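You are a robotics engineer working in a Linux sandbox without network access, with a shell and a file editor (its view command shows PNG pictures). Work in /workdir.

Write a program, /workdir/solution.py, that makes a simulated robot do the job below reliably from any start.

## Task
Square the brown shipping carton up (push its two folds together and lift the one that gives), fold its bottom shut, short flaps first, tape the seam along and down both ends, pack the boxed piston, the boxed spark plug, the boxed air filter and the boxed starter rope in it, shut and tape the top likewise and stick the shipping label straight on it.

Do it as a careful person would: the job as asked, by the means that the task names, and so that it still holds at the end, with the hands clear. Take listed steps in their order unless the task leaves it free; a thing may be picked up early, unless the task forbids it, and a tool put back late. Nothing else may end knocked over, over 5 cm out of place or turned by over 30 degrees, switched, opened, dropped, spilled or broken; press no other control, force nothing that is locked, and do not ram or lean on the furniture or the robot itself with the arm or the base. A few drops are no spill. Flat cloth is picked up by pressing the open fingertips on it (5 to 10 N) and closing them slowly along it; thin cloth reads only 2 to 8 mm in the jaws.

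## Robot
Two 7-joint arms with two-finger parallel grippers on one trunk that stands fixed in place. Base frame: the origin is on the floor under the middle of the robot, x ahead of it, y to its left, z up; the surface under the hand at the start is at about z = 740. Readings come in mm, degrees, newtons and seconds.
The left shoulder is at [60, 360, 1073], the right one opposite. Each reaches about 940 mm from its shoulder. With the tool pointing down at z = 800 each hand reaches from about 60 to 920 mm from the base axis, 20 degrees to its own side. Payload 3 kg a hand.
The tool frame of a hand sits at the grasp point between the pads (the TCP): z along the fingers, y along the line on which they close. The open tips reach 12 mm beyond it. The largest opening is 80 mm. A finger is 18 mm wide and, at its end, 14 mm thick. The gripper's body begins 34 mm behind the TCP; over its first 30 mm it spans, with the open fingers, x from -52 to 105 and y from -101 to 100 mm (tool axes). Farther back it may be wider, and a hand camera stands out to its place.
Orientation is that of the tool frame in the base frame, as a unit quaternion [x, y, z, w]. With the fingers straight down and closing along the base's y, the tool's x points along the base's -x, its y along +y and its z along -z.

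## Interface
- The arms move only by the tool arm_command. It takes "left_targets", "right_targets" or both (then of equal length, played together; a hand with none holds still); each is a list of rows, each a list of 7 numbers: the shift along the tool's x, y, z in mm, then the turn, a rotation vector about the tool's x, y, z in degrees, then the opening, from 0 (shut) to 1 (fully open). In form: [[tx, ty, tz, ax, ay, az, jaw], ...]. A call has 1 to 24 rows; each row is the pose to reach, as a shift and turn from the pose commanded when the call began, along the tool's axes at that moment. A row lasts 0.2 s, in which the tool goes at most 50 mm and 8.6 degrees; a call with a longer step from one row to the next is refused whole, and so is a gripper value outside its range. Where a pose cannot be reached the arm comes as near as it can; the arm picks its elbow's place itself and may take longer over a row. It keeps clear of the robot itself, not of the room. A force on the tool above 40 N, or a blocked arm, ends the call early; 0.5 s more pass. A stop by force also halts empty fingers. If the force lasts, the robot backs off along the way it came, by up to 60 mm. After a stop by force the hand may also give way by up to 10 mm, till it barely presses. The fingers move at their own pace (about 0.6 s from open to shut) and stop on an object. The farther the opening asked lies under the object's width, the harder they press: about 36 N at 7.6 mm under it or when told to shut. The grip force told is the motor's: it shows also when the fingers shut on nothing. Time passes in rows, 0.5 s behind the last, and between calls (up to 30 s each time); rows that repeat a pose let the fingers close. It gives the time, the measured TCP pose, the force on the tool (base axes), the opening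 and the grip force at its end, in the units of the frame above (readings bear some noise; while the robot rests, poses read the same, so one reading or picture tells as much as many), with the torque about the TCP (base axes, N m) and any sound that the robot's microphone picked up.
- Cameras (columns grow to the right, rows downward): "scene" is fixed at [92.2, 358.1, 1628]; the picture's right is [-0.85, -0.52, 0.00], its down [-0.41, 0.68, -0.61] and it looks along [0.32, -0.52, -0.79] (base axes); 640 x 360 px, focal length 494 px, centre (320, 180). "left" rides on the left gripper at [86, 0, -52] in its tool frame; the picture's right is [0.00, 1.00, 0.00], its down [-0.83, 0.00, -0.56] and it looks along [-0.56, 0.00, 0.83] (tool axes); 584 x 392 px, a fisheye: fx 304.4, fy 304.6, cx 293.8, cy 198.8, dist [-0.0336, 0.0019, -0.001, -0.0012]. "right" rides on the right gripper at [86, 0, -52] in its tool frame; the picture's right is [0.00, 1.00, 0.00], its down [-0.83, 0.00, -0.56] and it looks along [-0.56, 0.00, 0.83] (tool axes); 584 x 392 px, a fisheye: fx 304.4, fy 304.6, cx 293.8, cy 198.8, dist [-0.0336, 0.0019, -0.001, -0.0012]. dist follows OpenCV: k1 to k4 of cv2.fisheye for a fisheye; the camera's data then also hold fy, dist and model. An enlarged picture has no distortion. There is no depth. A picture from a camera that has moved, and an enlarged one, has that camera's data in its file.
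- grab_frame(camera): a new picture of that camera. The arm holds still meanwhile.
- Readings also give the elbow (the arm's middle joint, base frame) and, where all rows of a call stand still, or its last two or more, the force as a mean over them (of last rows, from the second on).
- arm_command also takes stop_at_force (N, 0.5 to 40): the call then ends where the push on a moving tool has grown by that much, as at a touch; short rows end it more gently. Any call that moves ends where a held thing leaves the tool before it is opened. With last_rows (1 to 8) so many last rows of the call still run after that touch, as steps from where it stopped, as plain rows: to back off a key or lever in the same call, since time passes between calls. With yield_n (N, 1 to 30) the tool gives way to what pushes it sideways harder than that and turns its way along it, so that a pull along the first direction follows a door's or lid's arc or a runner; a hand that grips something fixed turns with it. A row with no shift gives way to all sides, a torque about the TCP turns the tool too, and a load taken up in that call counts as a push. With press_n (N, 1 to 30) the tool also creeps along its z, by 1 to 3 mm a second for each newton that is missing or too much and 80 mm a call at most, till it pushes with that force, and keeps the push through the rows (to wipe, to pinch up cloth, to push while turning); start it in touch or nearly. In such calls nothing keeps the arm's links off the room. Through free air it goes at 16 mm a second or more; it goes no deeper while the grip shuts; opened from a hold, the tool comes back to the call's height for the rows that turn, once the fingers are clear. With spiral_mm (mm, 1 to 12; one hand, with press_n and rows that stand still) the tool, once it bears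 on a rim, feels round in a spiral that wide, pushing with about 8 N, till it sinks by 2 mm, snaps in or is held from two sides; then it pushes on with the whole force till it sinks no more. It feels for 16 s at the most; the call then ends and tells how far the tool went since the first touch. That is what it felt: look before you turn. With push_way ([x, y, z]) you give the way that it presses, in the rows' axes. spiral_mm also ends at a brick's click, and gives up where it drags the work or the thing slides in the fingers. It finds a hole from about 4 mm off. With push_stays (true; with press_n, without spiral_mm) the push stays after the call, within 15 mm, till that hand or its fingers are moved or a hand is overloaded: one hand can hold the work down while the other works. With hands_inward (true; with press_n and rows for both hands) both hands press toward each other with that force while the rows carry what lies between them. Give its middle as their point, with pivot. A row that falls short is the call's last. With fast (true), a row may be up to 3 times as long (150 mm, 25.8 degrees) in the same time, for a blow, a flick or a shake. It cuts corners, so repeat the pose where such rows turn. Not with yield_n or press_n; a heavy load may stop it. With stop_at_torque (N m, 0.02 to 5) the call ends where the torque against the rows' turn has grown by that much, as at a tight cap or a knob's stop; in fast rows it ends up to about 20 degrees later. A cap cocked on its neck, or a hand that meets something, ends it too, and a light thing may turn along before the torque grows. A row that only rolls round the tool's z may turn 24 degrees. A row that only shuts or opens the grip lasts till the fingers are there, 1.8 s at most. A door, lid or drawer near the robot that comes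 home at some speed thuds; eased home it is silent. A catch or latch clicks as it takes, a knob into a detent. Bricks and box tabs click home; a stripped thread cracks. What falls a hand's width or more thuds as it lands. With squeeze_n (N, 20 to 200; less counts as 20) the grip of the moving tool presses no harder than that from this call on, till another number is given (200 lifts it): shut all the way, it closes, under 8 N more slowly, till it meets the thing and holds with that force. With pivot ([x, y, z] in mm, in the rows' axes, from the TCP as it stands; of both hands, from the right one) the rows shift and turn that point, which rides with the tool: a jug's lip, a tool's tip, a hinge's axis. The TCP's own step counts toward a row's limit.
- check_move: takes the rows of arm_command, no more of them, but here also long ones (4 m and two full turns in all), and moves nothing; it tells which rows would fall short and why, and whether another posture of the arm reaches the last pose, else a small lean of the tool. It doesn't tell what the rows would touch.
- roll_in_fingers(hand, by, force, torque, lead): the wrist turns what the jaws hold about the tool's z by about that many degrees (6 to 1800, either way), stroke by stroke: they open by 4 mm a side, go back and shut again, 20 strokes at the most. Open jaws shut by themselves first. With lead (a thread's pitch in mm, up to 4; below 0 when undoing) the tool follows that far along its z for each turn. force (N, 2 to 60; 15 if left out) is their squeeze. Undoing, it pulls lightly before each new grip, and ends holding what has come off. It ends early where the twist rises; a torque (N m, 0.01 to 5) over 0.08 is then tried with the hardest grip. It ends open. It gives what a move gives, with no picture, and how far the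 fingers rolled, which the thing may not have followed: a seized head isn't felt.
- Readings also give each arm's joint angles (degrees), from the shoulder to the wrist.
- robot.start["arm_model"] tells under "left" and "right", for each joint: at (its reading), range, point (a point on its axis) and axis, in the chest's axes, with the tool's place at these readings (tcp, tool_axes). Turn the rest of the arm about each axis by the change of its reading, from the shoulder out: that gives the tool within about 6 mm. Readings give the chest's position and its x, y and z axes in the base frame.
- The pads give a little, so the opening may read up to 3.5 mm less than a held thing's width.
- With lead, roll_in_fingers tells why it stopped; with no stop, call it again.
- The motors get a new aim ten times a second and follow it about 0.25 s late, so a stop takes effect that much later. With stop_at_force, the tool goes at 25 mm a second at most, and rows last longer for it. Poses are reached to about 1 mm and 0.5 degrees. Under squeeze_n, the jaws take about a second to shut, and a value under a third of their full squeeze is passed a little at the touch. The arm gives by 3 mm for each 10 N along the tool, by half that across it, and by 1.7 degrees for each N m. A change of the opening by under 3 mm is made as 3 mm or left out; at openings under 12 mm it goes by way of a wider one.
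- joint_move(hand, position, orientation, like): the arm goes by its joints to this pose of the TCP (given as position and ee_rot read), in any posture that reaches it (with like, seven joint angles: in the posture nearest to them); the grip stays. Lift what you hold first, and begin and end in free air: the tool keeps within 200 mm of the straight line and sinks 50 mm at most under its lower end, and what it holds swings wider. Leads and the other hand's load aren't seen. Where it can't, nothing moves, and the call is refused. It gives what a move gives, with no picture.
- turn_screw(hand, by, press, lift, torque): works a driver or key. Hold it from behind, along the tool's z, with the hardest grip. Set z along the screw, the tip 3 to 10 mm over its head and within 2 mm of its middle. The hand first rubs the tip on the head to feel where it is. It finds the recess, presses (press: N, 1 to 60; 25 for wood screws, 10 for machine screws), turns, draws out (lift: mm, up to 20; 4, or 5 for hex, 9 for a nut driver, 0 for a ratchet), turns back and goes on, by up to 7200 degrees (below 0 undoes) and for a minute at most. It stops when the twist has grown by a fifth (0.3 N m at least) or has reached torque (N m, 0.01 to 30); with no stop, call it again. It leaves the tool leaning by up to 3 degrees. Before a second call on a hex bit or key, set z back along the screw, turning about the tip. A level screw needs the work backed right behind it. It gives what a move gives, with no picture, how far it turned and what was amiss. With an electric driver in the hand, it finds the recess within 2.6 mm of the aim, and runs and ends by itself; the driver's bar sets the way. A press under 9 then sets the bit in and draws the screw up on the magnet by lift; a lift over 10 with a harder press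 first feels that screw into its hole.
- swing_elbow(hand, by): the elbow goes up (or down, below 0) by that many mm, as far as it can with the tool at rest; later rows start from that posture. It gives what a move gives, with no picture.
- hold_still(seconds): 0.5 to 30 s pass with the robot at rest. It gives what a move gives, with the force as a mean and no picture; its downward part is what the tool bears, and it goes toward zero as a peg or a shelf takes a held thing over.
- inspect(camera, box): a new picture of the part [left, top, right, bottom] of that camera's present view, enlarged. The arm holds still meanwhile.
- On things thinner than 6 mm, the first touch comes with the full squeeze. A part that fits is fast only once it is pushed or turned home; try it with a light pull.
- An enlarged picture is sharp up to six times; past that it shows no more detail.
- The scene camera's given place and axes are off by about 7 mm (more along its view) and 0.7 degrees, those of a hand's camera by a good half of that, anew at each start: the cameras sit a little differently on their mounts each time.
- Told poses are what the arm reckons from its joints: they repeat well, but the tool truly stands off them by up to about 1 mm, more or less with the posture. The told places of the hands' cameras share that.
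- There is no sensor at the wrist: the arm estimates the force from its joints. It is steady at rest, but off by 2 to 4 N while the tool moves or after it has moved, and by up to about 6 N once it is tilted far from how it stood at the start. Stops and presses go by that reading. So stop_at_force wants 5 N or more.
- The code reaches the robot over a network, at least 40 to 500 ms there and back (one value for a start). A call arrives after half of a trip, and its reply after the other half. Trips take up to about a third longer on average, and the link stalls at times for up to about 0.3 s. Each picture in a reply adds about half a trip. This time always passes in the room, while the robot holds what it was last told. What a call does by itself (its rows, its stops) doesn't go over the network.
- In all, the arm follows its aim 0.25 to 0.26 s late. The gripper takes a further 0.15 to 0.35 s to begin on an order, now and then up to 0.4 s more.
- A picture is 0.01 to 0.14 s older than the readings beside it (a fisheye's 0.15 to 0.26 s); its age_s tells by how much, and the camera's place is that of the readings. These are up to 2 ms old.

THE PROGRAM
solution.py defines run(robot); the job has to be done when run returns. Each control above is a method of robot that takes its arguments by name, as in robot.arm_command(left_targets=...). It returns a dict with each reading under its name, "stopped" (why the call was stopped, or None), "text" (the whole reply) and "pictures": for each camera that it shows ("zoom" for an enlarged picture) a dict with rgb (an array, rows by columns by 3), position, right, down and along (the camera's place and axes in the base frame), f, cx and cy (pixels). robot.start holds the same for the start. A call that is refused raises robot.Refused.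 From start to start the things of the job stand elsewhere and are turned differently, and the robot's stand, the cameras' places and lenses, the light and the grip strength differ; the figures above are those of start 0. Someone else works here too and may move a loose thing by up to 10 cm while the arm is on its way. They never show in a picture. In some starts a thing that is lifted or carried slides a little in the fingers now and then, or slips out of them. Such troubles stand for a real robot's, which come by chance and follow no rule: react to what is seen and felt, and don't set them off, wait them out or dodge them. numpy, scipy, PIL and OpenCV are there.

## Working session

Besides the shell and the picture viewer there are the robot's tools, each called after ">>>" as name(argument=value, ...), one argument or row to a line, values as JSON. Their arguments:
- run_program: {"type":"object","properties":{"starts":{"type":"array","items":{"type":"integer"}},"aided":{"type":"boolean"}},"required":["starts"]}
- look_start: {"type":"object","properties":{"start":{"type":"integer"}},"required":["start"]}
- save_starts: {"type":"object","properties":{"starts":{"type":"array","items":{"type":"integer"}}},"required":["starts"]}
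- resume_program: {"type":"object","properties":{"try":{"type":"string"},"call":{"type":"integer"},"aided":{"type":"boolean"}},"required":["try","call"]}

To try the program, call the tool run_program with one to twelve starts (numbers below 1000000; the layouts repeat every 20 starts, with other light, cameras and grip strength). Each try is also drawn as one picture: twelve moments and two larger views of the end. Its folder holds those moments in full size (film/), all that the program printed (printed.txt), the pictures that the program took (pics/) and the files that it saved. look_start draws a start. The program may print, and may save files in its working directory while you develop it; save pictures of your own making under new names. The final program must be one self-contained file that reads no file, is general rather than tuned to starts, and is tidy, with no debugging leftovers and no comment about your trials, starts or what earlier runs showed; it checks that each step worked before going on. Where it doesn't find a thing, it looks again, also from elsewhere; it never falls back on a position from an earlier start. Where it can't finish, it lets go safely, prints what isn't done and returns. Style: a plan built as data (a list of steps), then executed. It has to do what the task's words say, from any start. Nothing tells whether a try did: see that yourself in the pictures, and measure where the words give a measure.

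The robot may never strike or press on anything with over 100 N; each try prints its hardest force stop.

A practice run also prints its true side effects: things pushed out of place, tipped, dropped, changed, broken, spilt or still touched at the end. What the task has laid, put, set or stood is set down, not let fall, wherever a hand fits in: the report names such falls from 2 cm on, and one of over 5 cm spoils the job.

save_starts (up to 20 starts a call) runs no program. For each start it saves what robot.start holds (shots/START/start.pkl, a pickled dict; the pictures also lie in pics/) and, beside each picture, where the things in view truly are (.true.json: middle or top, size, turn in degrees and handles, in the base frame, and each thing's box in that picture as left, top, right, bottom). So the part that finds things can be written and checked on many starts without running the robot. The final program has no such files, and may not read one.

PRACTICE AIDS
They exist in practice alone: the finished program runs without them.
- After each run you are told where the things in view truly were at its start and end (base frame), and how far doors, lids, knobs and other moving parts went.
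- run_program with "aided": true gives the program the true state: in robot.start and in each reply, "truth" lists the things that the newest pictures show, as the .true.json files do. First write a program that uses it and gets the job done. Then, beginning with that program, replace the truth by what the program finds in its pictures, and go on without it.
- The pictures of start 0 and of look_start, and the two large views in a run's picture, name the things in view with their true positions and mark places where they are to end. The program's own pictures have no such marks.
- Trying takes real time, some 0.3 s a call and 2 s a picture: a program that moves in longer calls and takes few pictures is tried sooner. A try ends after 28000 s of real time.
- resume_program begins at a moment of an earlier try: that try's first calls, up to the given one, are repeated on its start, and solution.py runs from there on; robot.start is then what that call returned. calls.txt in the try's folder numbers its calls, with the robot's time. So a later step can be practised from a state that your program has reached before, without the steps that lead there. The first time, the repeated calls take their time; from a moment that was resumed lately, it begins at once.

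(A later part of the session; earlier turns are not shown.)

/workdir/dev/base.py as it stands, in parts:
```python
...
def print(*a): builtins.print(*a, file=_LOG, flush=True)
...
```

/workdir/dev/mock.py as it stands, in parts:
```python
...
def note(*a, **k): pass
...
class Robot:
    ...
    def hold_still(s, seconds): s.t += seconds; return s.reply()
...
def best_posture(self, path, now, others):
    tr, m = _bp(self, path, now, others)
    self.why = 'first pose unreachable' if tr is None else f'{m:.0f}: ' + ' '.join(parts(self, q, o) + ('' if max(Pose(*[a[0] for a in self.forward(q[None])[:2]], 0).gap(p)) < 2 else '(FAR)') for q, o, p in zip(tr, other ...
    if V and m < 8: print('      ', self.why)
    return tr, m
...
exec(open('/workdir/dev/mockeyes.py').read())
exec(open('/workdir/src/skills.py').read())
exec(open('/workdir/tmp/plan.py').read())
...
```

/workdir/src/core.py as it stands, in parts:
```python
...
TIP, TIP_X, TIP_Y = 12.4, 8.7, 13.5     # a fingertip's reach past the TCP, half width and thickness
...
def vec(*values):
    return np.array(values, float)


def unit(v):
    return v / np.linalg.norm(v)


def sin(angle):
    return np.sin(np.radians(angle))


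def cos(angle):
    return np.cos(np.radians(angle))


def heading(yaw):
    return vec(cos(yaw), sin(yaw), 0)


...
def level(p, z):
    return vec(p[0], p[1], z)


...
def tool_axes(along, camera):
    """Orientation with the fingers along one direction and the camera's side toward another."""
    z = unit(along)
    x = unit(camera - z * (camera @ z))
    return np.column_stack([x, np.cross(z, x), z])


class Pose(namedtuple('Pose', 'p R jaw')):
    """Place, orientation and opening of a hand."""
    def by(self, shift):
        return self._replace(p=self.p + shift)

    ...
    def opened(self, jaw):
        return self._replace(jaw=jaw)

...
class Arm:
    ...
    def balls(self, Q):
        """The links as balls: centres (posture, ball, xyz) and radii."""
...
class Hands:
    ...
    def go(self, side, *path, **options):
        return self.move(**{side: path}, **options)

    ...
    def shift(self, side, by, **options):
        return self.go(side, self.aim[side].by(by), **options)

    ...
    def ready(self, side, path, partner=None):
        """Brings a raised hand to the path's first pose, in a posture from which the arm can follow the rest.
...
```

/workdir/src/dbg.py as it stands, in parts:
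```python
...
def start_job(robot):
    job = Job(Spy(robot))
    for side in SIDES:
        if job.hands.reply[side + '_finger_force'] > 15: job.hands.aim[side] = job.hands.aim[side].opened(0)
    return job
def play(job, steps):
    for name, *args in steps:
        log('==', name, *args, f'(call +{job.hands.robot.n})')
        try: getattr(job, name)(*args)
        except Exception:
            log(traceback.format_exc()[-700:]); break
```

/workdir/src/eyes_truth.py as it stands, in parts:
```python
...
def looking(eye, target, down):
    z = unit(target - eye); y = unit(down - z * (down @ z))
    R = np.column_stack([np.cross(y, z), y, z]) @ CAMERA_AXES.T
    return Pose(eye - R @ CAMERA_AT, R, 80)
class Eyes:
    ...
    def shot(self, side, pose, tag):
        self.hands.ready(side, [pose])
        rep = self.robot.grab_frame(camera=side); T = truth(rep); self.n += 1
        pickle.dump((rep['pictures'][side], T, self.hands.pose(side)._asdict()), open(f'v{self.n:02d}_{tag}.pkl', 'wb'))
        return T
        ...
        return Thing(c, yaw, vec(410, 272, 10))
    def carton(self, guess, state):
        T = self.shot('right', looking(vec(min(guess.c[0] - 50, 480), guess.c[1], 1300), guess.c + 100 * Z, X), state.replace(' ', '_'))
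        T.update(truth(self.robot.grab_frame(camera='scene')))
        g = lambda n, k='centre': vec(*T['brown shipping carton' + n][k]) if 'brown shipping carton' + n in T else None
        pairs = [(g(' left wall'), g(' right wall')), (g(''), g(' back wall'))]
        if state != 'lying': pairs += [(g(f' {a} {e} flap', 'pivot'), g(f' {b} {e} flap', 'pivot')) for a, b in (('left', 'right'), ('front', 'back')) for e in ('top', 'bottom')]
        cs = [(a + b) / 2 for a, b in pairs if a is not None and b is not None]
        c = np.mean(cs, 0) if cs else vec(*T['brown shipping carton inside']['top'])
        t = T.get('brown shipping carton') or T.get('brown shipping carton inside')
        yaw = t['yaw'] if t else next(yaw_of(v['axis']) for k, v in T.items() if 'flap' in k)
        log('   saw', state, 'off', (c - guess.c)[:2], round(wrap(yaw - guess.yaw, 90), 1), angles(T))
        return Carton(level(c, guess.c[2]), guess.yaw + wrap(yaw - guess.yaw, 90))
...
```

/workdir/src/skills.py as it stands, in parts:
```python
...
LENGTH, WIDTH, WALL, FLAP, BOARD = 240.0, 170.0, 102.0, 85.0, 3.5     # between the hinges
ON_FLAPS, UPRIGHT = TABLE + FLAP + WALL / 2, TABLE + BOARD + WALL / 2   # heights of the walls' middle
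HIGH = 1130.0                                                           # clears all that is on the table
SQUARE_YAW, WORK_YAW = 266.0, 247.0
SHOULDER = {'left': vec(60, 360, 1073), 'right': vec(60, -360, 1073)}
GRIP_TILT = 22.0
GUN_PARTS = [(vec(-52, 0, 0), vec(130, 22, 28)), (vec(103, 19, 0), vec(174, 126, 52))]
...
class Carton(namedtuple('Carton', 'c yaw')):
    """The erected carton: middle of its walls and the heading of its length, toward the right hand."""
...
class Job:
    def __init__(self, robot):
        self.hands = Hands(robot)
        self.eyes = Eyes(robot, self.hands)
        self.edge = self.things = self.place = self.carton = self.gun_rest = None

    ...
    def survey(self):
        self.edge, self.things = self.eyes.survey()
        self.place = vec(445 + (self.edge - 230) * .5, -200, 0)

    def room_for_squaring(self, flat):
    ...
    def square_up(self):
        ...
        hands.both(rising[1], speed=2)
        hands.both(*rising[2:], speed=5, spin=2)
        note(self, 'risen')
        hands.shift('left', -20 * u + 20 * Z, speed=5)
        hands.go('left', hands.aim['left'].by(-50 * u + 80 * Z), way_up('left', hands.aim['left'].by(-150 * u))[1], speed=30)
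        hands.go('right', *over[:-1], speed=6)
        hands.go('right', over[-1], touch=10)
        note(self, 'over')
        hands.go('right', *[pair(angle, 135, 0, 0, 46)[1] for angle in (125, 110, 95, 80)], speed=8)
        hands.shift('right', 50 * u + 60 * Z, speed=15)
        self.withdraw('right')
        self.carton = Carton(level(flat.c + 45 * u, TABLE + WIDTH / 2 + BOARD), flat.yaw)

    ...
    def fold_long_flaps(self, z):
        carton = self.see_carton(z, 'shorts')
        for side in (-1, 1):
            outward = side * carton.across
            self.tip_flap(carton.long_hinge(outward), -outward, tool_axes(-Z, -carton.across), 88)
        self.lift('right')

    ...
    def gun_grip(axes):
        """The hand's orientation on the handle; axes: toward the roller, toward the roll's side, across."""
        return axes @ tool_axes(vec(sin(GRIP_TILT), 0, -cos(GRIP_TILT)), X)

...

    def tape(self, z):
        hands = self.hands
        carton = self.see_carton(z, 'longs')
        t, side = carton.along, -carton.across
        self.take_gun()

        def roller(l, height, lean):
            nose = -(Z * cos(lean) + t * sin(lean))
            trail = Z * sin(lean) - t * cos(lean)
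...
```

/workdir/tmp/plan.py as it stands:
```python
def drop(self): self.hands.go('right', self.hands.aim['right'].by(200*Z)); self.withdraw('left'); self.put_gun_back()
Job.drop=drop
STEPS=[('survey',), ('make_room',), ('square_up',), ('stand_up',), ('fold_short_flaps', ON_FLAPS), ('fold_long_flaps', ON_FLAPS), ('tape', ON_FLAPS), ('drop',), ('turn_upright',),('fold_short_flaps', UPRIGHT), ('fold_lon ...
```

View /workdir/tmp/a.png

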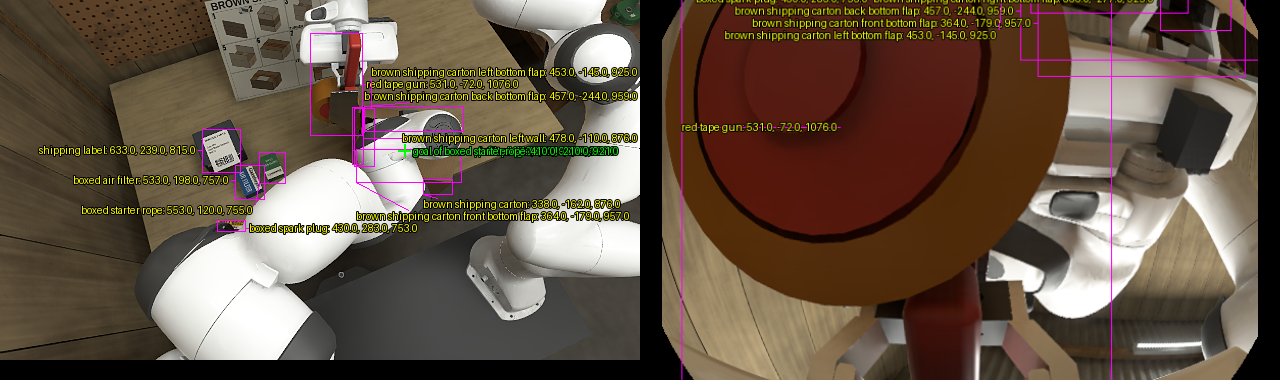

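```bash
cd /workdir; python3 - <<'E'
s=open('src/skills.py').read()
a=s.index("    def tape(self, z):")
s=s[:a]+'''    def roller(self, l, height, lean=0):
        """The right hand's pose for the roller's axis at l along the seam and a height over it; lean tips the handle ahead."""
        t = self.carton.along
        nose, trail = -(Z * cos(lean) + t * sin(lean)), Z * sin(lean) - t * cos(lean)
        axes = np.column_stack([nose, trail, np.cross(nose, trail)])
        return Pose(self.carton.top + l * t + height * Z - axes @ ROLLER, self.gun_grip(axes), 0)

    @staticmethod
    def pressing(point, back, jaw):
        """The edges of both fingertips on a level face, the hand leaning toward `back`."""
        R = tool_axes(-Z * cos(27) - back * sin(27), back)
        return Pose(point - R @ vec(TIP_X, 0, TIP), R, jaw)

    def straddle(self, angle, lift=0):
        """One finger of the left hand on each long flap, near its edge, where the flaps stand at this angle."""
        carton, reach = self.carton, 74
        apart = WIDTH / 2 - reach * sin(angle) + BOARD * cos(angle)
        height = reach * cos(angle) + BOARD * (sin(angle) - 1) + lift
        return self.pressing(carton.top + 60 * carton.along + height * Z, unit(-carton.across - carton.along), 2 * np.sqrt(2) * apart - TIP_Y)

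    def beside_seam(self, lift):
        carton = self.carton
        return self.pressing(carton.top + 15 * carton.along - 64 * carton.across + lift * Z, -carton.across, 30)

    def hold_shut(self):
        hands, roller, side = self.hands, self.roller, -self.carton.across
        route = [roller(-175, 70).by(130 * side), roller(-160, -60), roller(-135, 12), roller(-80, 12), roller(0, 12, 15),
                 roller(135, 12, 55), roller(135, -80, 55), roller(160, -80, 25), roller(200, 60, 25)]
        postures = hands.ready('right', route)
        hands.go('right', route[1], speed=20)
        above = self.straddle(42, 25).opened(80)
        hands.ready('left', [above.by(200 * side + 60 * Z), above, *[self.straddle(90)] * 2, *[self.beside_seam(0)] * 2], postures[[1, 1, 1, 3, 3, 4]])
        hands.go('left', above, speed=30)
        for angles in ((42, 48, 54), (60, 66, 72), (78, 84, 90)):
            hands.go('left', *[self.straddle(angle) for angle in angles], speed=4)
            note(self, angles)
        hands.go('left', self.straddle(90, -7), speed=2)
        note(self, 'held', 'z0')

    def tape(self):
        hands, roller = self.hands, self.roller
        hands.go('right', roller(-145, -60), speed=10)
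        hands.go('right', roller(-128, -60), speed=2)
        note(self, 'on wall')
        hands.go('right', roller(-128, -3), roller(-129, 5), roller(-127, 10), roller(-120, 10), roller(-100, 9), roller(-80, 8), speed=5)
        note(self, 'on top')
        hands.go('left', self.straddle(90, 25), self.beside_seam(25), self.beside_seam(6), speed=15, spin=6)
        hands.go('left', self.beside_seam(-8), speed=2)
        note(self, 'aside')
        hands.go('right', roller(0, 8, 15), roller(112, 8, 55), speed=8, spin=2.5)
        note(self, 'end', 'z1')
        hands.go('right', roller(122, 9, 55), roller(130, 6, 55), roller(133, 0, 55), roller(132, -10, 55), speed=3)
        note(self, 'corner')
        hands.go('right', roller(132, -80, 55), speed=6)
        note(self, 'down', 'z2')
        for lean in (45, 38, 30, 20):
            hands.go('right', roller(120 + max(12, 26 * cos(lean) - 11 * sin(lean)), -80, lean), speed=3, spin=2)
            note(self, lean)
        note(self, 'cut', 'z3')
        hands.go('right', roller(170, -75, 20), speed=4)
        note(self, 'off', 'z4')
'''
s=s.replace("GRIP_TILT = 22.0","GRIP_TILT, ROLLER = 22.0, vec(177, -32, 0)")
s=s.replace("for angle in (125, 110, 95, 80)], speed=8)\n        hands.shift('right', 50 * u + 60 * Z, speed=15)","for angle in (125, 112, 100)], speed=8)\n        hands.shift('right', 25 * u + 35 * Z, speed=6)\n        hands.shift('right', 40 * u + 30 * Z, speed=15)")
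open('src/skills.py','w').write(s)
E
cat > tmp/r.py <<'E'
def run(robot):
    job = start_job(robot); job.carton = Carton(vec(491, -193.3, ON_FLAPS), 251)
    play(job, [('hold_shut',), ('tape',)])
E
src/mk eyes_truth.py tmp/r.py
```

```text
ok
```

>>> resume_program(
  try="031_start3",
  call=136,
  aided=true,
)

```text
start 3: the program ran to its end; ended at 267 s after 9 calls; force stops 1, the hardest at 43 N; side effects: parcel back bottom is still touched; parcel front bottom is still touched; parcel gun is still touched; picture: runs/032_start3/film.png
truly, at the start (base frame, mm): brown shipping carton middle [505.0, -54.0, 742.0], turned -82.0 degrees; boxed piston middle [410.0, 161.0, 768.0], turned -121.0 degrees; brown shipping carton inside top [461.0, -61.0, 828.0], turned -82.0 degrees; boxed spark plug middle [430.0, 283.0, 753.0], turned 68.0 degrees; boxed air filter middle [533.0, 198.0, 757.0], turned -176.0 degrees; boxed starter rope middle [553.0, 120.0, 755.0], turned 91.0 degrees; shipping label middle [633.0, 239.0, 815.0], turned -87.0 degrees; brown shipping carton back top flap middle [623.0, -209.0, 752.0], turned to 0.0 degrees (shut 90.0, open 0.0); brown shipping carton back wall middle [530.0, -222.0, 752.0], turned to 178.0 degrees (shut 90.0, open 0.0); label feeder middle [659.0, 240.0, 777.0], turned -87.0 degrees; brown shipping carton front top flap middle [598.0, -41.0, 742.0], turned to 0.0 degrees (shut 90.0, open 0.0); brown shipping carton back bottom flap middle [437.0, -236.0, 752.0], turned to 0.0 degrees (shut 90.0, open 0.0); brown shipping carton left top flap middle [589.0, -7.0, 749.0], turned to 0.0 degrees (shut 90.0, open 0.0); brown shipping carton left wall middle [500.0, -19.0, 749.0], turned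 to 2.0 degrees (shut 90.0, open 0.0); brown shipping carton front bottom flap middle [413.0, -68.0, 742.0], turned to 0.0 degrees (shut 90.0, open 0.0); brown shipping carton left bottom flap middle [411.0, -32.0, 749.0], turned to 0.0 degrees (shut 90.0, open 0.0)
truly, at the end (base frame, mm): brown shipping carton middle [379.0, -157.0, 876.0], turned -103.0 degrees; boxed piston middle [410.0, 161.0, 768.0], turned -121.0 degrees; brown shipping carton inside top [463.0, -176.0, 921.0], turned -103.0 degrees; boxed spark plug middle [430.0, 283.0, 753.0], turned 68.0 degrees; boxed air filter middle [533.0, 198.0, 757.0], turned -176.0 degrees; boxed starter rope middle [553.0, 120.0, 755.0], turned 91.0 degrees; shipping label middle [633.0, 239.0, 815.0], turned -87.0 degrees; red tape gun middle [558.0, 5.0, 1010.0], turned -82.0 degrees; brown shipping carton back bottom flap middle [514.0, -189.0, 953.0], turned to 53.5 degrees (shut 90.0, open 0.0); brown shipping carton front bottom flap middle [412.0, -165.0, 953.0], turned to 53.2 degrees (shut 90.0, open 0.0); brown shipping carton back wall middle [548.0, -197.0, 876.0], turned to 90.3 degrees (shut 90.0, open 0.0); brown shipping carton left bottom flap middle [481.0, -100.0, 925.0], turned to 87.7 degrees (shut 90.0, open 0.0); brown shipping carton left wall middle [491.0, -58.0, 876.0], turned to 89.7 degrees (shut 90.0, open 0.0); brown shipping carton back top flap middle [547.0, -197.0, 783.0], turned to 1.0 degrees (shut 90.0, open 0.0); brown shipping carton front top flap middle [379.0, -157.0, 783.0], turned to 0.4 degrees (shut 90.0, open 0.0); brown shipping carton left top flap middle [491.0, -58.0, 787.0], turned to -0.0 degrees (shut 90.0, open 0.0)
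truly, parts that move: brown shipping carton back top flap turns from 90 (shut) to 0 (open) degrees: 0 at the start, -3.4 to 5.5 on the way, 1 at the end; brown shipping carton back wall turns from 90 (shut) to 0 (open) degrees: 178 at the start, 45 to 178 on the way, 90.3 at the end; brown shipping carton front top flap turns from 90 (shut) to 0 (open) degrees: 0 at the start, -3 to 6.2 on the way, 0.4 at the end; brown shipping carton back bottom flap turns from 90 (shut) to 0 (open) degrees: 0 at the start, -1.5 to 86.1 on the way, 53.5 at the end; brown shipping carton left top flap turns from 90 (shut) to 0 (open) degrees: 0 at the start, 0 to 0 on the way, -0 at the end; brown shipping carton left wall turns from 90 (shut) to 0 (open) degrees: 2 at the start, 2 to 135 on the way, 89.7 at the end; brown shipping carton front bottom flap turns from 90 (shut) to 0 (open) degrees: 0 at the start, -0.4 to 85.7 on the way, 53.2 at the end; brown shipping carton left bottom flap turns from 90 (shut) to 0 (open) degrees: 0 at the start, -0.3 to 156.9 on the way, 87.7 at the end
```

```bash
cd /workdir; dev/lg 100 210 | grep -v "  jm "
```

```text
runs/032_start3
== hold_shut (call +0)
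[262] (42, 48, 54) | l d[-0.4 -1.5 -0.2] F[-1.2 -0.7  2.1] w63.6 | r d[-1.   0.4 -0.3] F[ 1.5  0.2 -3.2] w21.8 | [381.0, -156.0, 876.0] -101 90 bb=44 fb=42 lb=87 lw=89 rb=87
[264] (60, 66, 72) | l d[-1.1 -2.4  9.7] F[-0.9 -1.4 16.6] w36.6 | r d[-1.2  0.5 -0.2] F[ 1.5  0.2 -3.3] w21.8 | [381.0, -155.0, 876.0] -104 90 bb=54 fb=48 lb=88 lw=90 rb=88
   STOP stopped in row 6 (left hand): the force on the tool passed its limit at 43 N (the readings are from after the 
ecent call last):
  File "solution.py", line 340, in play
    try: getattr(job, name)(*args)
         ~~~~~~~~~~~~~~~~~~^^^^^^^
  File "solution.py", line 713, in hold_shut
    hands.go('left', *[self.straddle(angle) for angle in angles], speed=4)
    ~~~~~~~~^^^^^^^^^^^^^^^^^^^^^^^^^^^^^^^^^^^^^^^^^^^^^^^^^^^^^^^^^^^^^^
  File "solution.py", line 256, in go
    return self.move(**{side: path}, **options)
           ~~~~~~~~~^^^^^^^^^^^^^^^^^^^^^^^^^^^
  File "solution.py", line 250, in move
    raise Trouble(why)
<run_path>.Trouble: stopped in row 6 (left hand): the force on the tool passed its limit at 43 N (the readings are from after the stop); the commanded pose is now the measured one
```

```bash
cd /workdir; python3 - <<'E'
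s=open('src/eyes_truth.py').read()
s=s.replace('''    def carton(self, guess, state):
        T = self.shot('right', looking(vec(min(guess.c[0] - 50, 480), guess.c[1], 1300), guess.c + 100 * Z, X), state.replace(' ', '_'))
''','''    def carton(self, guess, state, move=True):
        T = self.shot('right', looking(vec(min(guess.c[0] - 50, 480), guess.c[1], 1300), guess.c + 100 * Z, X), state.replace(' ', '_')) if move else {}
''')
open('src/eyes_truth.py','w').write(s)
E
cat >> src/dbg.py <<'E'
def sync(job, z, edge=330):
    job.edge = edge; job.place = vec(445 + (edge - 230) * .5, -200, 0)
    job.carton = job.eyes.carton(Carton(level(job.place, z), WORK_YAW), 'sync', False)
E
cat > tmp/r.py <<'E'
def run(robot):
    job = start_job(robot); sync(job, ON_FLAPS)
    play(job, [('hold_shut',), ('tape',)])
E
src/mk eyes_truth.py tmp/r.py
```

```text
ok
```

>>> resume_program(
  try="031_start3",
  call=136,
  aided=true,
)

```text
start 3: the program ran to its end; ended at 267 s after 10 calls; force stops 1, the hardest at 42 N; side effects: parcel back bottom is still touched; parcel front bottom is still touched; parcel gun is still touched; picture: runs/033_start3/film.png
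truly, at the start (base frame, mm): brown shipping carton middle [505.0, -54.0, 742.0], turned -82.0 degrees; boxed piston middle [410.0, 161.0, 768.0], turned -121.0 degrees; brown shipping carton inside top [461.0, -61.0, 828.0], turned -82.0 degrees; boxed spark plug middle [430.0, 283.0, 753.0], turned 68.0 degrees; boxed air filter middle [533.0, 198.0, 757.0], turned -176.0 degrees; boxed starter rope middle [553.0, 120.0, 755.0], turned 91.0 degrees; shipping label middle [633.0, 239.0, 815.0], turned -87.0 degrees; brown shipping carton back top flap middle [623.0, -209.0, 752.0], turned to 0.0 degrees (shut 90.0, open 0.0); brown shipping carton back wall middle [530.0, -222.0, 752.0], turned to 178.0 degrees (shut 90.0, open 0.0); label feeder middle [659.0, 240.0, 777.0], turned -87.0 degrees; brown shipping carton front top flap middle [598.0, -41.0, 742.0], turned to 0.0 degrees (shut 90.0, open 0.0); brown shipping carton back bottom flap middle [437.0, -236.0, 752.0], turned to 0.0 degrees (shut 90.0, open 0.0); brown shipping carton left top flap middle [589.0, -7.0, 749.0], turned to 0.0 degrees (shut 90.0, open 0.0); brown shipping carton left wall middle [500.0, -19.0, 749.0], turned to 2.0 degrees (shut 90.0, open 0.0); brown shipping carton front bottom flap middle [413.0, -68.0, 742.0], turned to 0.0 degrees (shut 90.0, open 0.0); brown shipping carton left bottom flap middle [411.0, -32.0, 749.0], turned to 0.0 degrees (shut 90.0, open 0.0)
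truly, at the end (base frame, mm): brown shipping carton middle [378.0, -169.0, 876.0], turned -107.0 degrees; boxed piston middle [410.0, 161.0, 768.0], turned -121.0 degrees; brown shipping carton inside top [461.0, -194.0, 921.0], turned -107.0 degrees; boxed spark plug middle [430.0, 283.0, 753.0], turned 68.0 degrees; boxed air filter middle [533.0, 198.0, 757.0], turned -176.0 degrees; boxed starter rope middle [553.0, 120.0, 755.0], turned 91.0 degrees; shipping label middle [633.0, 239.0, 815.0], turned -87.0 degrees; brown shipping carton back bottom flap middle [512.0, -211.0, 954.0], turned to 50.9 degrees (shut 90.0, open 0.0); brown shipping carton right bottom flap middle [438.0, -270.0, 925.0], turned to 87.6 degrees (shut 90.0, open 0.0); red tape gun middle [559.0, 2.0, 1010.0], turned -94.0 degrees; brown shipping carton front bottom flap middle [411.0, -179.0, 953.0], turned to 52.3 degrees (shut 90.0, open 0.0); brown shipping carton back wall middle [544.0, -221.0, 876.0], turned to 90.4 degrees (shut 90.0, open 0.0); brown shipping carton left bottom flap middle [484.0, -120.0, 925.0], turned to 87.7 degrees (shut 90.0, open 0.0); brown shipping carton left wall middle [497.0, -78.0, 876.0], turned to 89.6 degrees (shut 90.0, open 0.0); brown shipping carton front top flap middle [378.0, -169.0, 783.0], turned to 0.3 degrees (shut 90.0, open 0.0); brown shipping carton left top flap middle [497.0, -78.0, 787.0], turned to -0.0 degrees (shut 90.0, open 0.0)
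truly, parts that move: brown shipping carton back top flap turns from 90 (shut) to 0 (open) degrees: 0 at the start, 0 to 1.3 on the way, 1.3 at the end; brown shipping carton back wall turns from 90 (shut) to 0 (open) degrees: 178 at the start, 90.4 to 178 on the way, 90.4 at the end; brown shipping carton front top flap turns from 90 (shut) to 0 (open) degrees: 0 at the start, 0 to 2 on the way, 0.3 at the end; brown shipping carton back bottom flap turns from 90 (shut) to 0 (open) degrees: 0 at the start, 0 to 50.9 on the way, 50.9 at the end; brown shipping carton left top flap turns from 90 (shut) to 0 (open) degrees: 0 at the start, 0 to 0 on the way, -0 at the end; brown shipping carton left wall turns from 90 (shut) to 0 (open) degrees: 2 at the start, 2 to 89.6 on the way, 89.6 at the end; brown shipping carton front bottom flap turns from 90 (shut) to 0 (open) degrees: 0 at the start, 0 to 52.3 on the way, 52.3 at the end; brown shipping carton left bottom flap turns from 90 (shut) to 0 (open) degrees: 0 at the start, 0 to 87.7 on the way, 87.7 at the end
```

```bash
cd /workdir; dev/lg 100 210 | grep -v "  jm "
```

```text
runs/033_start3
   saw sync off [-3.5  5. ] 4.0 [410.0, -166.0, 876.0] -109 90 bb=43 fb=37 rb=88 rw=89
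== hold_shut (call +1)
[263] (42, 48, 54) | l d[-0.8 -1.2 -1. ] F[-1.6 -1.7  2.1] w64.0 | r d[-1.2 -0.1 -0.8] F[ 0.4 -1.6 -1.5] w21.8 | [386.0, -160.0, 876.0] -110 90 bb=43 fb=42 lb=87 lw=89 rb=87 rw=89
[265] (60, 66, 72) | l d[-1.2 -3.3 11.9] F[-2.  -1.2 17.6] w38.5 | r d[-1.6 -0.  -0.6] F[ 0.  -1.4 -1.9] w21.8 | [381.0, -166.0, 876.0] -109 90 bb=50 fb=45 lb=87 lw=90 rb=88 rw=90
   STOP stopped in row 6 (left hand): the force on the tool passed its limit at 42 N (the readings are from after the 
ecent call last):
  File "solution.py", line 340, in play
    try: getattr(job, name)(*args)
         ~~~~~~~~~~~~~~~~~~^^^^^^^
  File "solution.py", line 716, in hold_shut
    hands.go('left', *[self.straddle(angle) for angle in angles], speed=4)
    ~~~~~~~~^^^^^^^^^^^^^^^^^^^^^^^^^^^^^^^^^^^^^^^^^^^^^^^^^^^^^^^^^^^^^^
  File "solution.py", line 256, in go
    return self.move(**{side: path}, **options)
           ~~~~~~~~~^^^^^^^^^^^^^^^^^^^^^^^^^^^
  File "solution.py", line 250, in move
    raise Trouble(why)
<run_path>.Trouble: stopped in row 6 (left hand): the force on the tool passed its limit at 42 N (the readings are from after the stop); the commanded pose is now the measured one
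```

```bash
cd /workdir; python3 - <<'E'
s=open('src/skills.py').read()
s=s.replace("        hands.go('right', route[1], speed=20)\n","        note(self, 'jm')\n        hands.go('right', route[1], speed=20)\n        note(self, 'gun there')\n")
s=s.replace('''        for angles in ((42, 48, 54), (60, 66, 72), (78, 84, 90)):
''','''        note(self, 'above')
        for lift in (12, 6, 0):
            hands.go('left', self.straddle(42, lift), speed=3)
            note(self, lift)
            Image.fromarray(hands.robot.grab_frame(camera='left')['pictures']['left']['rgb']).save(f'l{lift}.png')
        return
        for angles in ((42, 48, 54), (60, 66, 72), (78, 84, 90)):
''')
open('tmp/sk_dbg.py','w').write(s)
E
cat > tmp/r.py <<'E'
def run(robot):
    job = start_job(robot); sync(job, ON_FLAPS)
    play(job, [('hold_shut',)])
E
cat src/core.py dev/model.py src/dbg.py src/eyes_truth.py tmp/sk_dbg.py tmp/r.py > solution.py
```

```text
(no output)
```

>>> resume_program(
  try="031_start3",
  call=136,
  aided=true,
)

```text
start 3: the program ran to its end; ended at 266 s after 17 calls; force stops 0; side effects: parcel gun is still touched; picture: runs/034_start3/film.png
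truly, at the start (base frame, mm): brown shipping carton middle [505.0, -54.0, 742.0], turned -82.0 degrees; boxed piston middle [410.0, 161.0, 768.0], turned -121.0 degrees; brown shipping carton inside top [461.0, -61.0, 828.0], turned -82.0 degrees; boxed spark plug middle [430.0, 283.0, 753.0], turned 68.0 degrees; boxed air filter middle [533.0, 198.0, 757.0], turned -176.0 degrees; boxed starter rope middle [553.0, 120.0, 755.0], turned 91.0 degrees; shipping label middle [633.0, 239.0, 815.0], turned -87.0 degrees; brown shipping carton back top flap middle [623.0, -209.0, 752.0], turned to 0.0 degrees (shut 90.0, open 0.0); brown shipping carton back wall middle [530.0, -222.0, 752.0], turned to 178.0 degrees (shut 90.0, open 0.0); label feeder middle [659.0, 240.0, 777.0], turned -87.0 degrees; brown shipping carton front top flap middle [598.0, -41.0, 742.0], turned to 0.0 degrees (shut 90.0, open 0.0); brown shipping carton back bottom flap middle [437.0, -236.0, 752.0], turned to 0.0 degrees (shut 90.0, open 0.0); brown shipping carton left top flap middle [589.0, -7.0, 749.0], turned to 0.0 degrees (shut 90.0, open 0.0); brown shipping carton left wall middle [500.0, -19.0, 749.0], turned to 2.0 degrees (shut 90.0, open 0.0); brown shipping carton front bottom flap middle [413.0, -68.0, 742.0], turned to 0.0 degrees (shut 90.0, open 0.0); brown shipping carton left bottom flap middle [411.0, -32.0, 749.0], turned to 0.0 degrees (shut 90.0, open 0.0)
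truly, at the end (base frame, mm): brown shipping carton middle [400.0, -163.0, 876.0], turned -107.0 degrees; boxed piston middle [410.0, 161.0, 768.0], turned -121.0 degrees; boxed air filter middle [533.0, 198.0, 757.0], turned -176.0 degrees; shipping label middle [633.0, 239.0, 815.0], turned -87.0 degrees; red tape gun middle [558.0, 4.0, 1009.0], turned -179.0 degrees; brown shipping carton right bottom flap middle [459.0, -265.0, 925.0], turned to 87.3 degrees (shut 90.0, open 0.0); brown shipping carton back bottom flap middle [537.0, -208.0, 959.0], turned to 41.7 degrees (shut 90.0, open 0.0); brown shipping carton front bottom flap middle [425.0, -171.0, 962.0], turned to 36.9 degrees (shut 90.0, open 0.0); brown shipping carton right wall middle [446.0, -306.0, 876.0], turned to 89.3 degrees (shut 90.0, open 0.0); brown shipping carton back wall middle [565.0, -217.0, 876.0], turned to 90.7 degrees (shut 90.0, open 0.0); brown shipping carton left bottom flap middle [506.0, -115.0, 926.0], turned to 86.9 degrees (shut 90.0, open 0.0); brown shipping carton left wall middle [519.0, -74.0, 876.0], turned to 89.3 degrees (shut 90.0, open 0.0); brown shipping carton left top flap middle [519.0, -74.0, 787.0], turned to -0.0 degrees (shut 90.0, open 0.0); label feeder middle [659.0, 240.0, 777.0], turned -87.0 degrees; carton leaflet middle [882.0, -72.0, 873.0], turned -97.0 degrees
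truly, parts that move: brown shipping carton back top flap turns from 90 (shut) to 0 (open) degrees: 0 at the start, 0 to 1.3 on the way, 1.2 at the end; brown shipping carton back wall turns from 90 (shut) to 0 (open) degrees: 178 at the start, 90.7 to 178 on the way, 90.7 at the end; brown shipping carton front top flap turns from 90 (shut) to 0 (open) degrees: 0 at the start, 0 to 1.9 on the way, 1.9 at the end; brown shipping carton back bottom flap turns from 90 (shut) to 0 (open) degrees: 0 at the start, 0 to 42.9 on the way, 41.7 at the end; brown shipping carton left top flap turns from 90 (shut) to 0 (open) degrees: 0 at the start, 0 to 0 on the way, -0 at the end; brown shipping carton left wall turns from 90 (shut) to 0 (open) degrees: 2 at the start, 2 to 89.3 on the way, 89.3 at the end; brown shipping carton front bottom flap turns from 90 (shut) to 0 (open) degrees: 0 at the start, 0 to 37 on the way, 36.9 at the end; brown shipping carton left bottom flap turns from 90 (shut) to 0 (open) degrees: 0 at the start, 0 to 86.9 on the way, 86.9 at the end
```

```bash
cd /workdir; dev/lg 100 210; dev/mv 2 1 l12 l0
```

```text
runs/034_start3
   saw sync off [-3.5  5. ] 4.0 [410.0, -166.0, 876.0] -109 90 bb=43 fb=37 rb=88 rw=89
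== hold_shut (call +1)
   jm right [ -24.   46.   77.   89.   20.  100. -104.]
[252] jm | r d[0. 0. 0.] F[ 3.5  2.4 -2.2] w21.8 | [404.0, -165.0, 876.0] -106 90 bb=41 fb=34 lb=87 lw=89 rb=87
[255] gun there | r d[-1.   1.6 -1.1] F[ 0.2 -1.  -1.4] w21.8 | [404.0, -165.0, 876.0] -106 90 bb=41 fb=34 lb=87 lw=89 rb=87
   jm left [ 18.  -5.  50. 130.   4.  26.   1.]
[261] above | l d[ 0.3 -1.   0.1] F[-1.1 -0.3 -0.6] w79.9 | r d[-0.7  1.4 -1.1] F[ 0.5 -2.  -3.7] w21.8 | [404.0, -165.0, 876.0] -106 90 bb=41 fb=34 lb=87 lw=89 rb=87 rw=89
[262] 12 | l d[ 0.6 -1.1  0.5] F[-0.4  0.   1.4] w79.9 | r d[-0.6  1.4 -1.1] F[ 0.5 -2.  -3.7] w21.8 | [404.0, -165.0, 876.0] -106 90 bb=41 fb=34 lb=87 lw=89 rb=87 rw=89
[264] 6 | l d[ 0.8 -0.9  0.9] F[ 0.3 -0.6  0.2] w79.9 | r d[-0.7  1.4 -1. ] F[ 0.4 -2.  -3.6] w21.8 | bb=41 fb=35 lb=87 lw=89 rb=87 rw=89
[266] 0 | l d[ 0.7 -0.4 -0.6] F[ 0.3 -0.8 -1.3] w79.9 | r d[-0.6  1.4 -1.1] F[ 0.5 -2.1 -3.7] w21.8 | [400.0, -163.0, 876.0] -107 90 bb=42 fb=37 lb=87 lw=89 rb=87 rw=89
```

View /workdir/tmp/a.png

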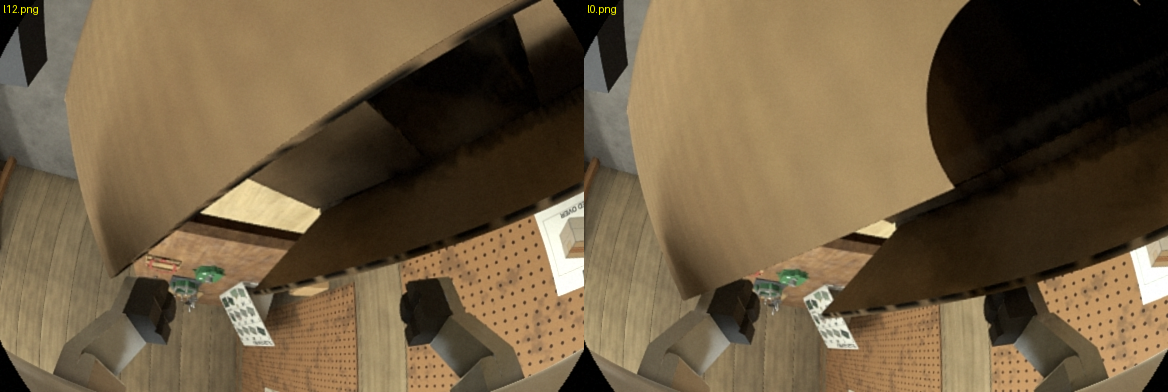

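```bash
cd /workdir; cat > tmp/s1.py <<'E'
import sys; ARGS=sys.argv[1:]; sys.argv=sys.argv[:1]
exec(open('/workdir/dev/mock.py').read())
rb=Robot(3); L,Rr=rb.arms['left'],rb.arms['right']; job=Job(rb)
def taping(x,z,hv,lean_h,lh,flip,th=247):
    job.carton=carton=Carton(vec(x,-200,z),th); t,side=carton.along,-carton.across; roller=job.roller
    def holder(point, back, jaw, lean, flip=1):
        R = tool_axes(-Z * cos(lean) - back * sin(lean), flip*back)
        return Pose(point - R @ vec(flip*TIP_X, 0, TIP), R, jaw)
    back=unit(side*cos(hv)+t*sin(hv))
    st=holder(carton.top+lh*t,back,80,lean_h,flip); aside=holder(carton.top+15*t+64*side,side,30,27,flip)
    P=[(st.by(200*side+140*Z),roller(-160,-60,0)),(st.by(80*Z),roller(-160,-60,0)),(st,roller(-160,-60,0)),(st,roller(-135,12,0)),(st,roller(-90,12,0)),(st.by(25*Z),roller(-90,12,0)),(aside,roller(-90,12,0)),(aside,roller(0,12,15)),(aside,roller(135,12,55)),(aside,roller(135,-80,55)),(aside,roller(160,-80,20))]
    lp,rp=map(list,zip(*P)); N=[None]*len(P)
    tr,mr=Rr.best_posture(rp,rb.Q['right'],N)
    tl2,ml2=L.best_posture(lp,rb.Q['left'],list(Rr.balls(tr)[0]))
    return f'{ml2:.0f}' + (L.why.split()[1:12][int(np.argmin([int(w.split('=')[1].split('(')[0]) for w in L.why.split()[1:12]]))][:2] if ml2<12 else '')
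for a in eval(ARGS[0]):
    print(a,*['| '+' '.join(taping(x,z,*a) for z in (ON_FLAPS,UPRIGHT)) for x in (445,480,520)],flush=True)
E
export OMP_NUM_THREADS=1 OPENBLAS_NUM_THREADS=1; (python3 tmp/s1.py "[(-45,27,60,1),(-90,0,60,1),(-90,0,30,1),(-70,12,60,1),(-65,20,70,1),(-90,12,70,1)]" > tmp/m1 2>&1 & python3 tmp/s1.py "[(90,0,30,1),(90,0,0,1),(65,20,20,1),(65,20,0,1),(-65,20,70,-1),(65,20,0,-1)]" > tmp/m2 2>&1; wait); cat tmp/m1 tmp/m2
```

```text
(-45, 27, 60, 1) | 17 11si | 20 13 | 10ot 18
(-90, 0, 60, 1) | -0ot 5ot | -8ot -5ot | -26ot -21ot
(-90, 0, 30, 1) | 5ot 5ot | -2ot 2ot | -15ot -11ot
(-70, 12, 60, 1) | 11ot 9ot | 5ot 8ot | -9ot -4ot
(-65, 20, 70, 1) | 13 11ot | 13 12 | -3ot 4ot
(-90, 12, 70, 1) | 5ot 6ot | -2ot 2ot | -15ot -11ot
(90, 0, 30, 1) | -17ma -23ma | -14ma -15ma | -13ot -9ot
(90, 0, 0, 1) | -9ma -18ma | -7ot -12ma | -6ot -6ot
(65, 20, 20, 1) | -17ma -18ma | -0q7 -15ma | -17ot -13ot
(65, 20, 0, 1) | -15ma -16ma | 0q7 -13ma | -12ot -6ot
(-65, 20, 70, -1) | 9ot 11ot | 8ot 11q7 | -19ot -4ot
(65, 20, 0, -1) | 3ot 3ot | 3ot 3ot | -12ot -6ot
```

```bash
cd /workdir; sed -i "s/taping(x,z,\*a)/taping(x,z,*a,th=T0-(x-445)*K)/; s/^for a in eval/T0,K=eval(ARGS[1])\nfor a in eval/" tmp/s1.py; export OMP_NUM_THREADS=1 OPENBLAS_NUM_THREADS=1; (python3 tmp/s1.py "[(-45,27,60,1),(-55,27,60,1),(-55,27,75,1),(-62,27,75,1),(-55,22,75,1),(-62,22,85,1)]" 250,.15 > tmp/m1 2>&1 & python3 tmp/s1.py "[(-45,27,60,1),(-55,27,60,1),(-55,27,75,1),(-62,27,75,1),(-55,22,75,1),(-62,22,85,1)]" 245,.15 > tmp/m2 2>&1; wait); cat tmp/m1 tmp/m2
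```

```text
(-45, 27, 60, 1) | 13 11si | 22 16 | 18 22
(-55, 27, 60, 1) | 10ma 10ot | 17 15 | 14 17
(-55, 27, 75, 1) | 11ma 10si | 20 15 | 13 19
(-62, 27, 75, 1) | 12 8ot | 15 14 | 11ot 15
(-55, 22, 75, 1) | 14 12 | 18 15 | 11ot 19
(-62, 22, 85, 1) | 13 11ot | 16 13 | 7ot 17
(-45, 27, 60, 1) | 19 12ot | 22 18 | 22 23
(-55, 27, 60, 1) | 16 10ot | 17 17 | 17 17
(-55, 27, 75, 1) | 16 10ot | 20 17 | 17 20
(-62, 27, 75, 1) | 15 11ot | 15 15 | 15 15
(-55, 22, 75, 1) | 13 13 | 20 17 | 15 20
(-62, 22, 85, 1) | 14 11ot | 19 15 | 13 19
```

```bash
cd /workdir; python3 - <<'E'
s=open('src/skills.py').read()
s=s.replace("SQUARE_YAW, WORK_YAW = 266.0, 247.0","SQUARE_YAW = 266.0")
s=s.replace("        self.place = vec(445 + (self.edge - 230) * .5, -200, 0)\n","        room = (self.edge - 230) / 2\n        self.berth = Carton(vec(448 + room, -200, 0), 249 - .16 * room)\n")
s=s.replace("self.place = self.carton","self.berth = self.carton").replace("self.place","self.berth.c").replace("WORK_YAW","self.berth.yaw")
s=s.replace("R = tool_axes(-Z * cos(27) - back * sin(27), back)","R = tool_axes(-Z * cos(25) - back * sin(25), back)")
s=s.replace('''        return self.pressing(carton.top + 60 * carton.along + height * Z, unit(-carton.across - carton.along), 2 * np.sqrt(2) * apart - TIP_Y)''','''        point = carton.top + 75 * carton.along - 5 * cos(angle) * carton.across + height * Z
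        return self.pressing(point, heading(carton.yaw - 148), min(80, 2 * apart / cos(32) - TIP_Y))''')
s=s.replace("route = [roller(-175, 70).by(130 * side), roller(-160, -60),","route = [roller(-135, 135).by(160 * side), roller(-175, 50).by(110 * side), roller(-160, -60),")
s=s.replace("hands.go('right', route[1], speed=20)","note(self, 'jm')\n        hands.go('right', *route[1:3], speed=20)").replace("postures[[1, 1, 1, 3, 3, 4]]","postures[[2, 2, 2, 4, 4, 5]]")
s=s.replace("above = self.straddle(42, 25).opened(80)","above = self.straddle(35, 25)").replace("((42, 48, 54), (60, 66, 72), (78, 84, 90))","((35, 42, 48, 54), (60, 66, 72), (78, 84, 90))")
s=s.replace("tool_axes(-Z, -carton.across), 88)","tool_axes(-Z, -carton.across), 91)")
open('src/skills.py','w').write(s)
s=open('src/dbg.py').read()
s=s[:s.index("def sync")]+'''def sync(job, z, edge=330):
    job.edge = edge; room = (edge - 230) / 2; job.berth = Carton(vec(448 + room, -200, 0), 249 - .16 * room)
    job.hands.reply = job.hands.robot.hold_still(seconds=1)
    job.carton = job.eyes.carton(Carton(level(job.berth.c, z), job.berth.yaw), 'sync', False)
'''
open('src/dbg.py','w').write(s)
E
cat > tmp/r.py <<'E'
def run(robot):
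    job = start_job(robot); sync(job, ON_FLAPS)
    play(job, [('hold_shut',), ('tape',)])
E
src/mk eyes_truth.py tmp/r.py
```

```text
ok
```

>>> resume_program(
  try="031_start3",
  call=136,
  aided=true,
)

```text
start 3: the program ran to its end; ended at 321 s after 47 calls; force stops 0; side effects: parcel gun is still touched; parcel front bottom is still touched; picture: runs/035_start3/film.png
truly, at the start (base frame, mm): brown shipping carton middle [505.0, -54.0, 742.0], turned -82.0 degrees; boxed piston middle [410.0, 161.0, 768.0], turned -121.0 degrees; brown shipping carton inside top [461.0, -61.0, 828.0], turned -82.0 degrees; boxed spark plug middle [430.0, 283.0, 753.0], turned 68.0 degrees; boxed air filter middle [533.0, 198.0, 757.0], turned -176.0 degrees; boxed starter rope middle [553.0, 120.0, 755.0], turned 91.0 degrees; shipping label middle [633.0, 239.0, 815.0], turned -87.0 degrees; brown shipping carton back top flap middle [623.0, -209.0, 752.0], turned to 0.0 degrees (shut 90.0, open 0.0); brown shipping carton back wall middle [530.0, -222.0, 752.0], turned to 178.0 degrees (shut 90.0, open 0.0); label feeder middle [659.0, 240.0, 777.0], turned -87.0 degrees; brown shipping carton front top flap middle [598.0, -41.0, 742.0], turned to 0.0 degrees (shut 90.0, open 0.0); brown shipping carton back bottom flap middle [437.0, -236.0, 752.0], turned to 0.0 degrees (shut 90.0, open 0.0); brown shipping carton left top flap middle [589.0, -7.0, 749.0], turned to 0.0 degrees (shut 90.0, open 0.0); brown shipping carton left wall middle [500.0, -19.0, 749.0], turned to 2.0 degrees (shut 90.0, open 0.0); brown shipping carton front bottom flap middle [413.0, -68.0, 742.0], turned to 0.0 degrees (shut 90.0, open 0.0); brown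 shipping carton left bottom flap middle [411.0, -32.0, 749.0], turned to 0.0 degrees (shut 90.0, open 0.0)
truly, at the end (base frame, mm): brown shipping carton middle [360.0, -109.0, 876.0], turned -139.0 degrees; boxed piston middle [410.0, 161.0, 768.0], turned -121.0 degrees; brown shipping carton inside top [417.0, -175.0, 921.0], turned -139.0 degrees; boxed spark plug middle [430.0, 283.0, 753.0], turned 68.0 degrees; boxed air filter middle [533.0, 198.0, 757.0], turned -176.0 degrees; boxed starter rope middle [553.0, 120.0, 755.0], turned 91.0 degrees; shipping label middle [633.0, 239.0, 815.0], turned -87.0 degrees; brown shipping carton front bottom flap middle [387.0, -140.0, 940.0], turned to 72.1 degrees (shut 90.0, open 0.0); brown shipping carton right bottom flap middle [357.0, -227.0, 924.0], turned to 88.6 degrees (shut 90.0, open 0.0); red tape gun middle [436.0, -321.0, 1029.0], turned 79.0 degrees; brown shipping carton left bottom flap middle [476.0, -124.0, 924.0], turned to 88.8 degrees (shut 90.0, open 0.0); brown shipping carton back wall middle [473.0, -241.0, 876.0], turned to 90.4 degrees (shut 90.0, open 0.0); brown shipping carton back bottom flap middle [494.0, -265.0, 957.0], turned to -46.5 degrees (shut 90.0, open 0.0); brown shipping carton right wall middle [325.0, -255.0, 876.0], turned to 89.6 degrees (shut 90.0, open 0.0); brown shipping carton left wall middle [509.0, -96.0, 876.0], turned to 89.6 degrees (shut 90.0, open 0.0); brown shipping carton back top flap middle [473.0, -240.0, 783.0], turned to 1.3 degrees (shut 90.0, open 0.0)
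truly, parts that move: brown shipping carton back top flap turns from 90 (shut) to 0 (open) degrees: 0 at the start, -1.1 to 3.5 on the way, 1.3 at the end; brown shipping carton back wall turns from 90 (shut) to 0 (open) degrees: 178 at the start, 90.4 to 178 on the way, 90.4 at the end; brown shipping carton front top flap turns from 90 (shut) to 0 (open) degrees: 0 at the start, -1.9 to 1.6 on the way, 0.6 at the end; brown shipping carton back bottom flap turns from 90 (shut) to 0 (open) degrees: 0 at the start, -81.1 to 63.4 on the way, -46.5 at the end; brown shipping carton left top flap turns from 90 (shut) to 0 (open) degrees: 0 at the start, 0 to 0 on the way, -0 at the end; brown shipping carton left wall turns from 90 (shut) to 0 (open) degrees: 2 at the start, 2 to 89.6 on the way, 89.6 at the end; brown shipping carton front bottom flap turns from 90 (shut) to 0 (open) degrees: 0 at the start, 0 to 90.3 on the way, 72.1 at the end; brown shipping carton left bottom flap turns from 90 (shut) to 0 (open) degrees: 0 at the start, 0 to 95.3 on the way, 88.8 at the end
```

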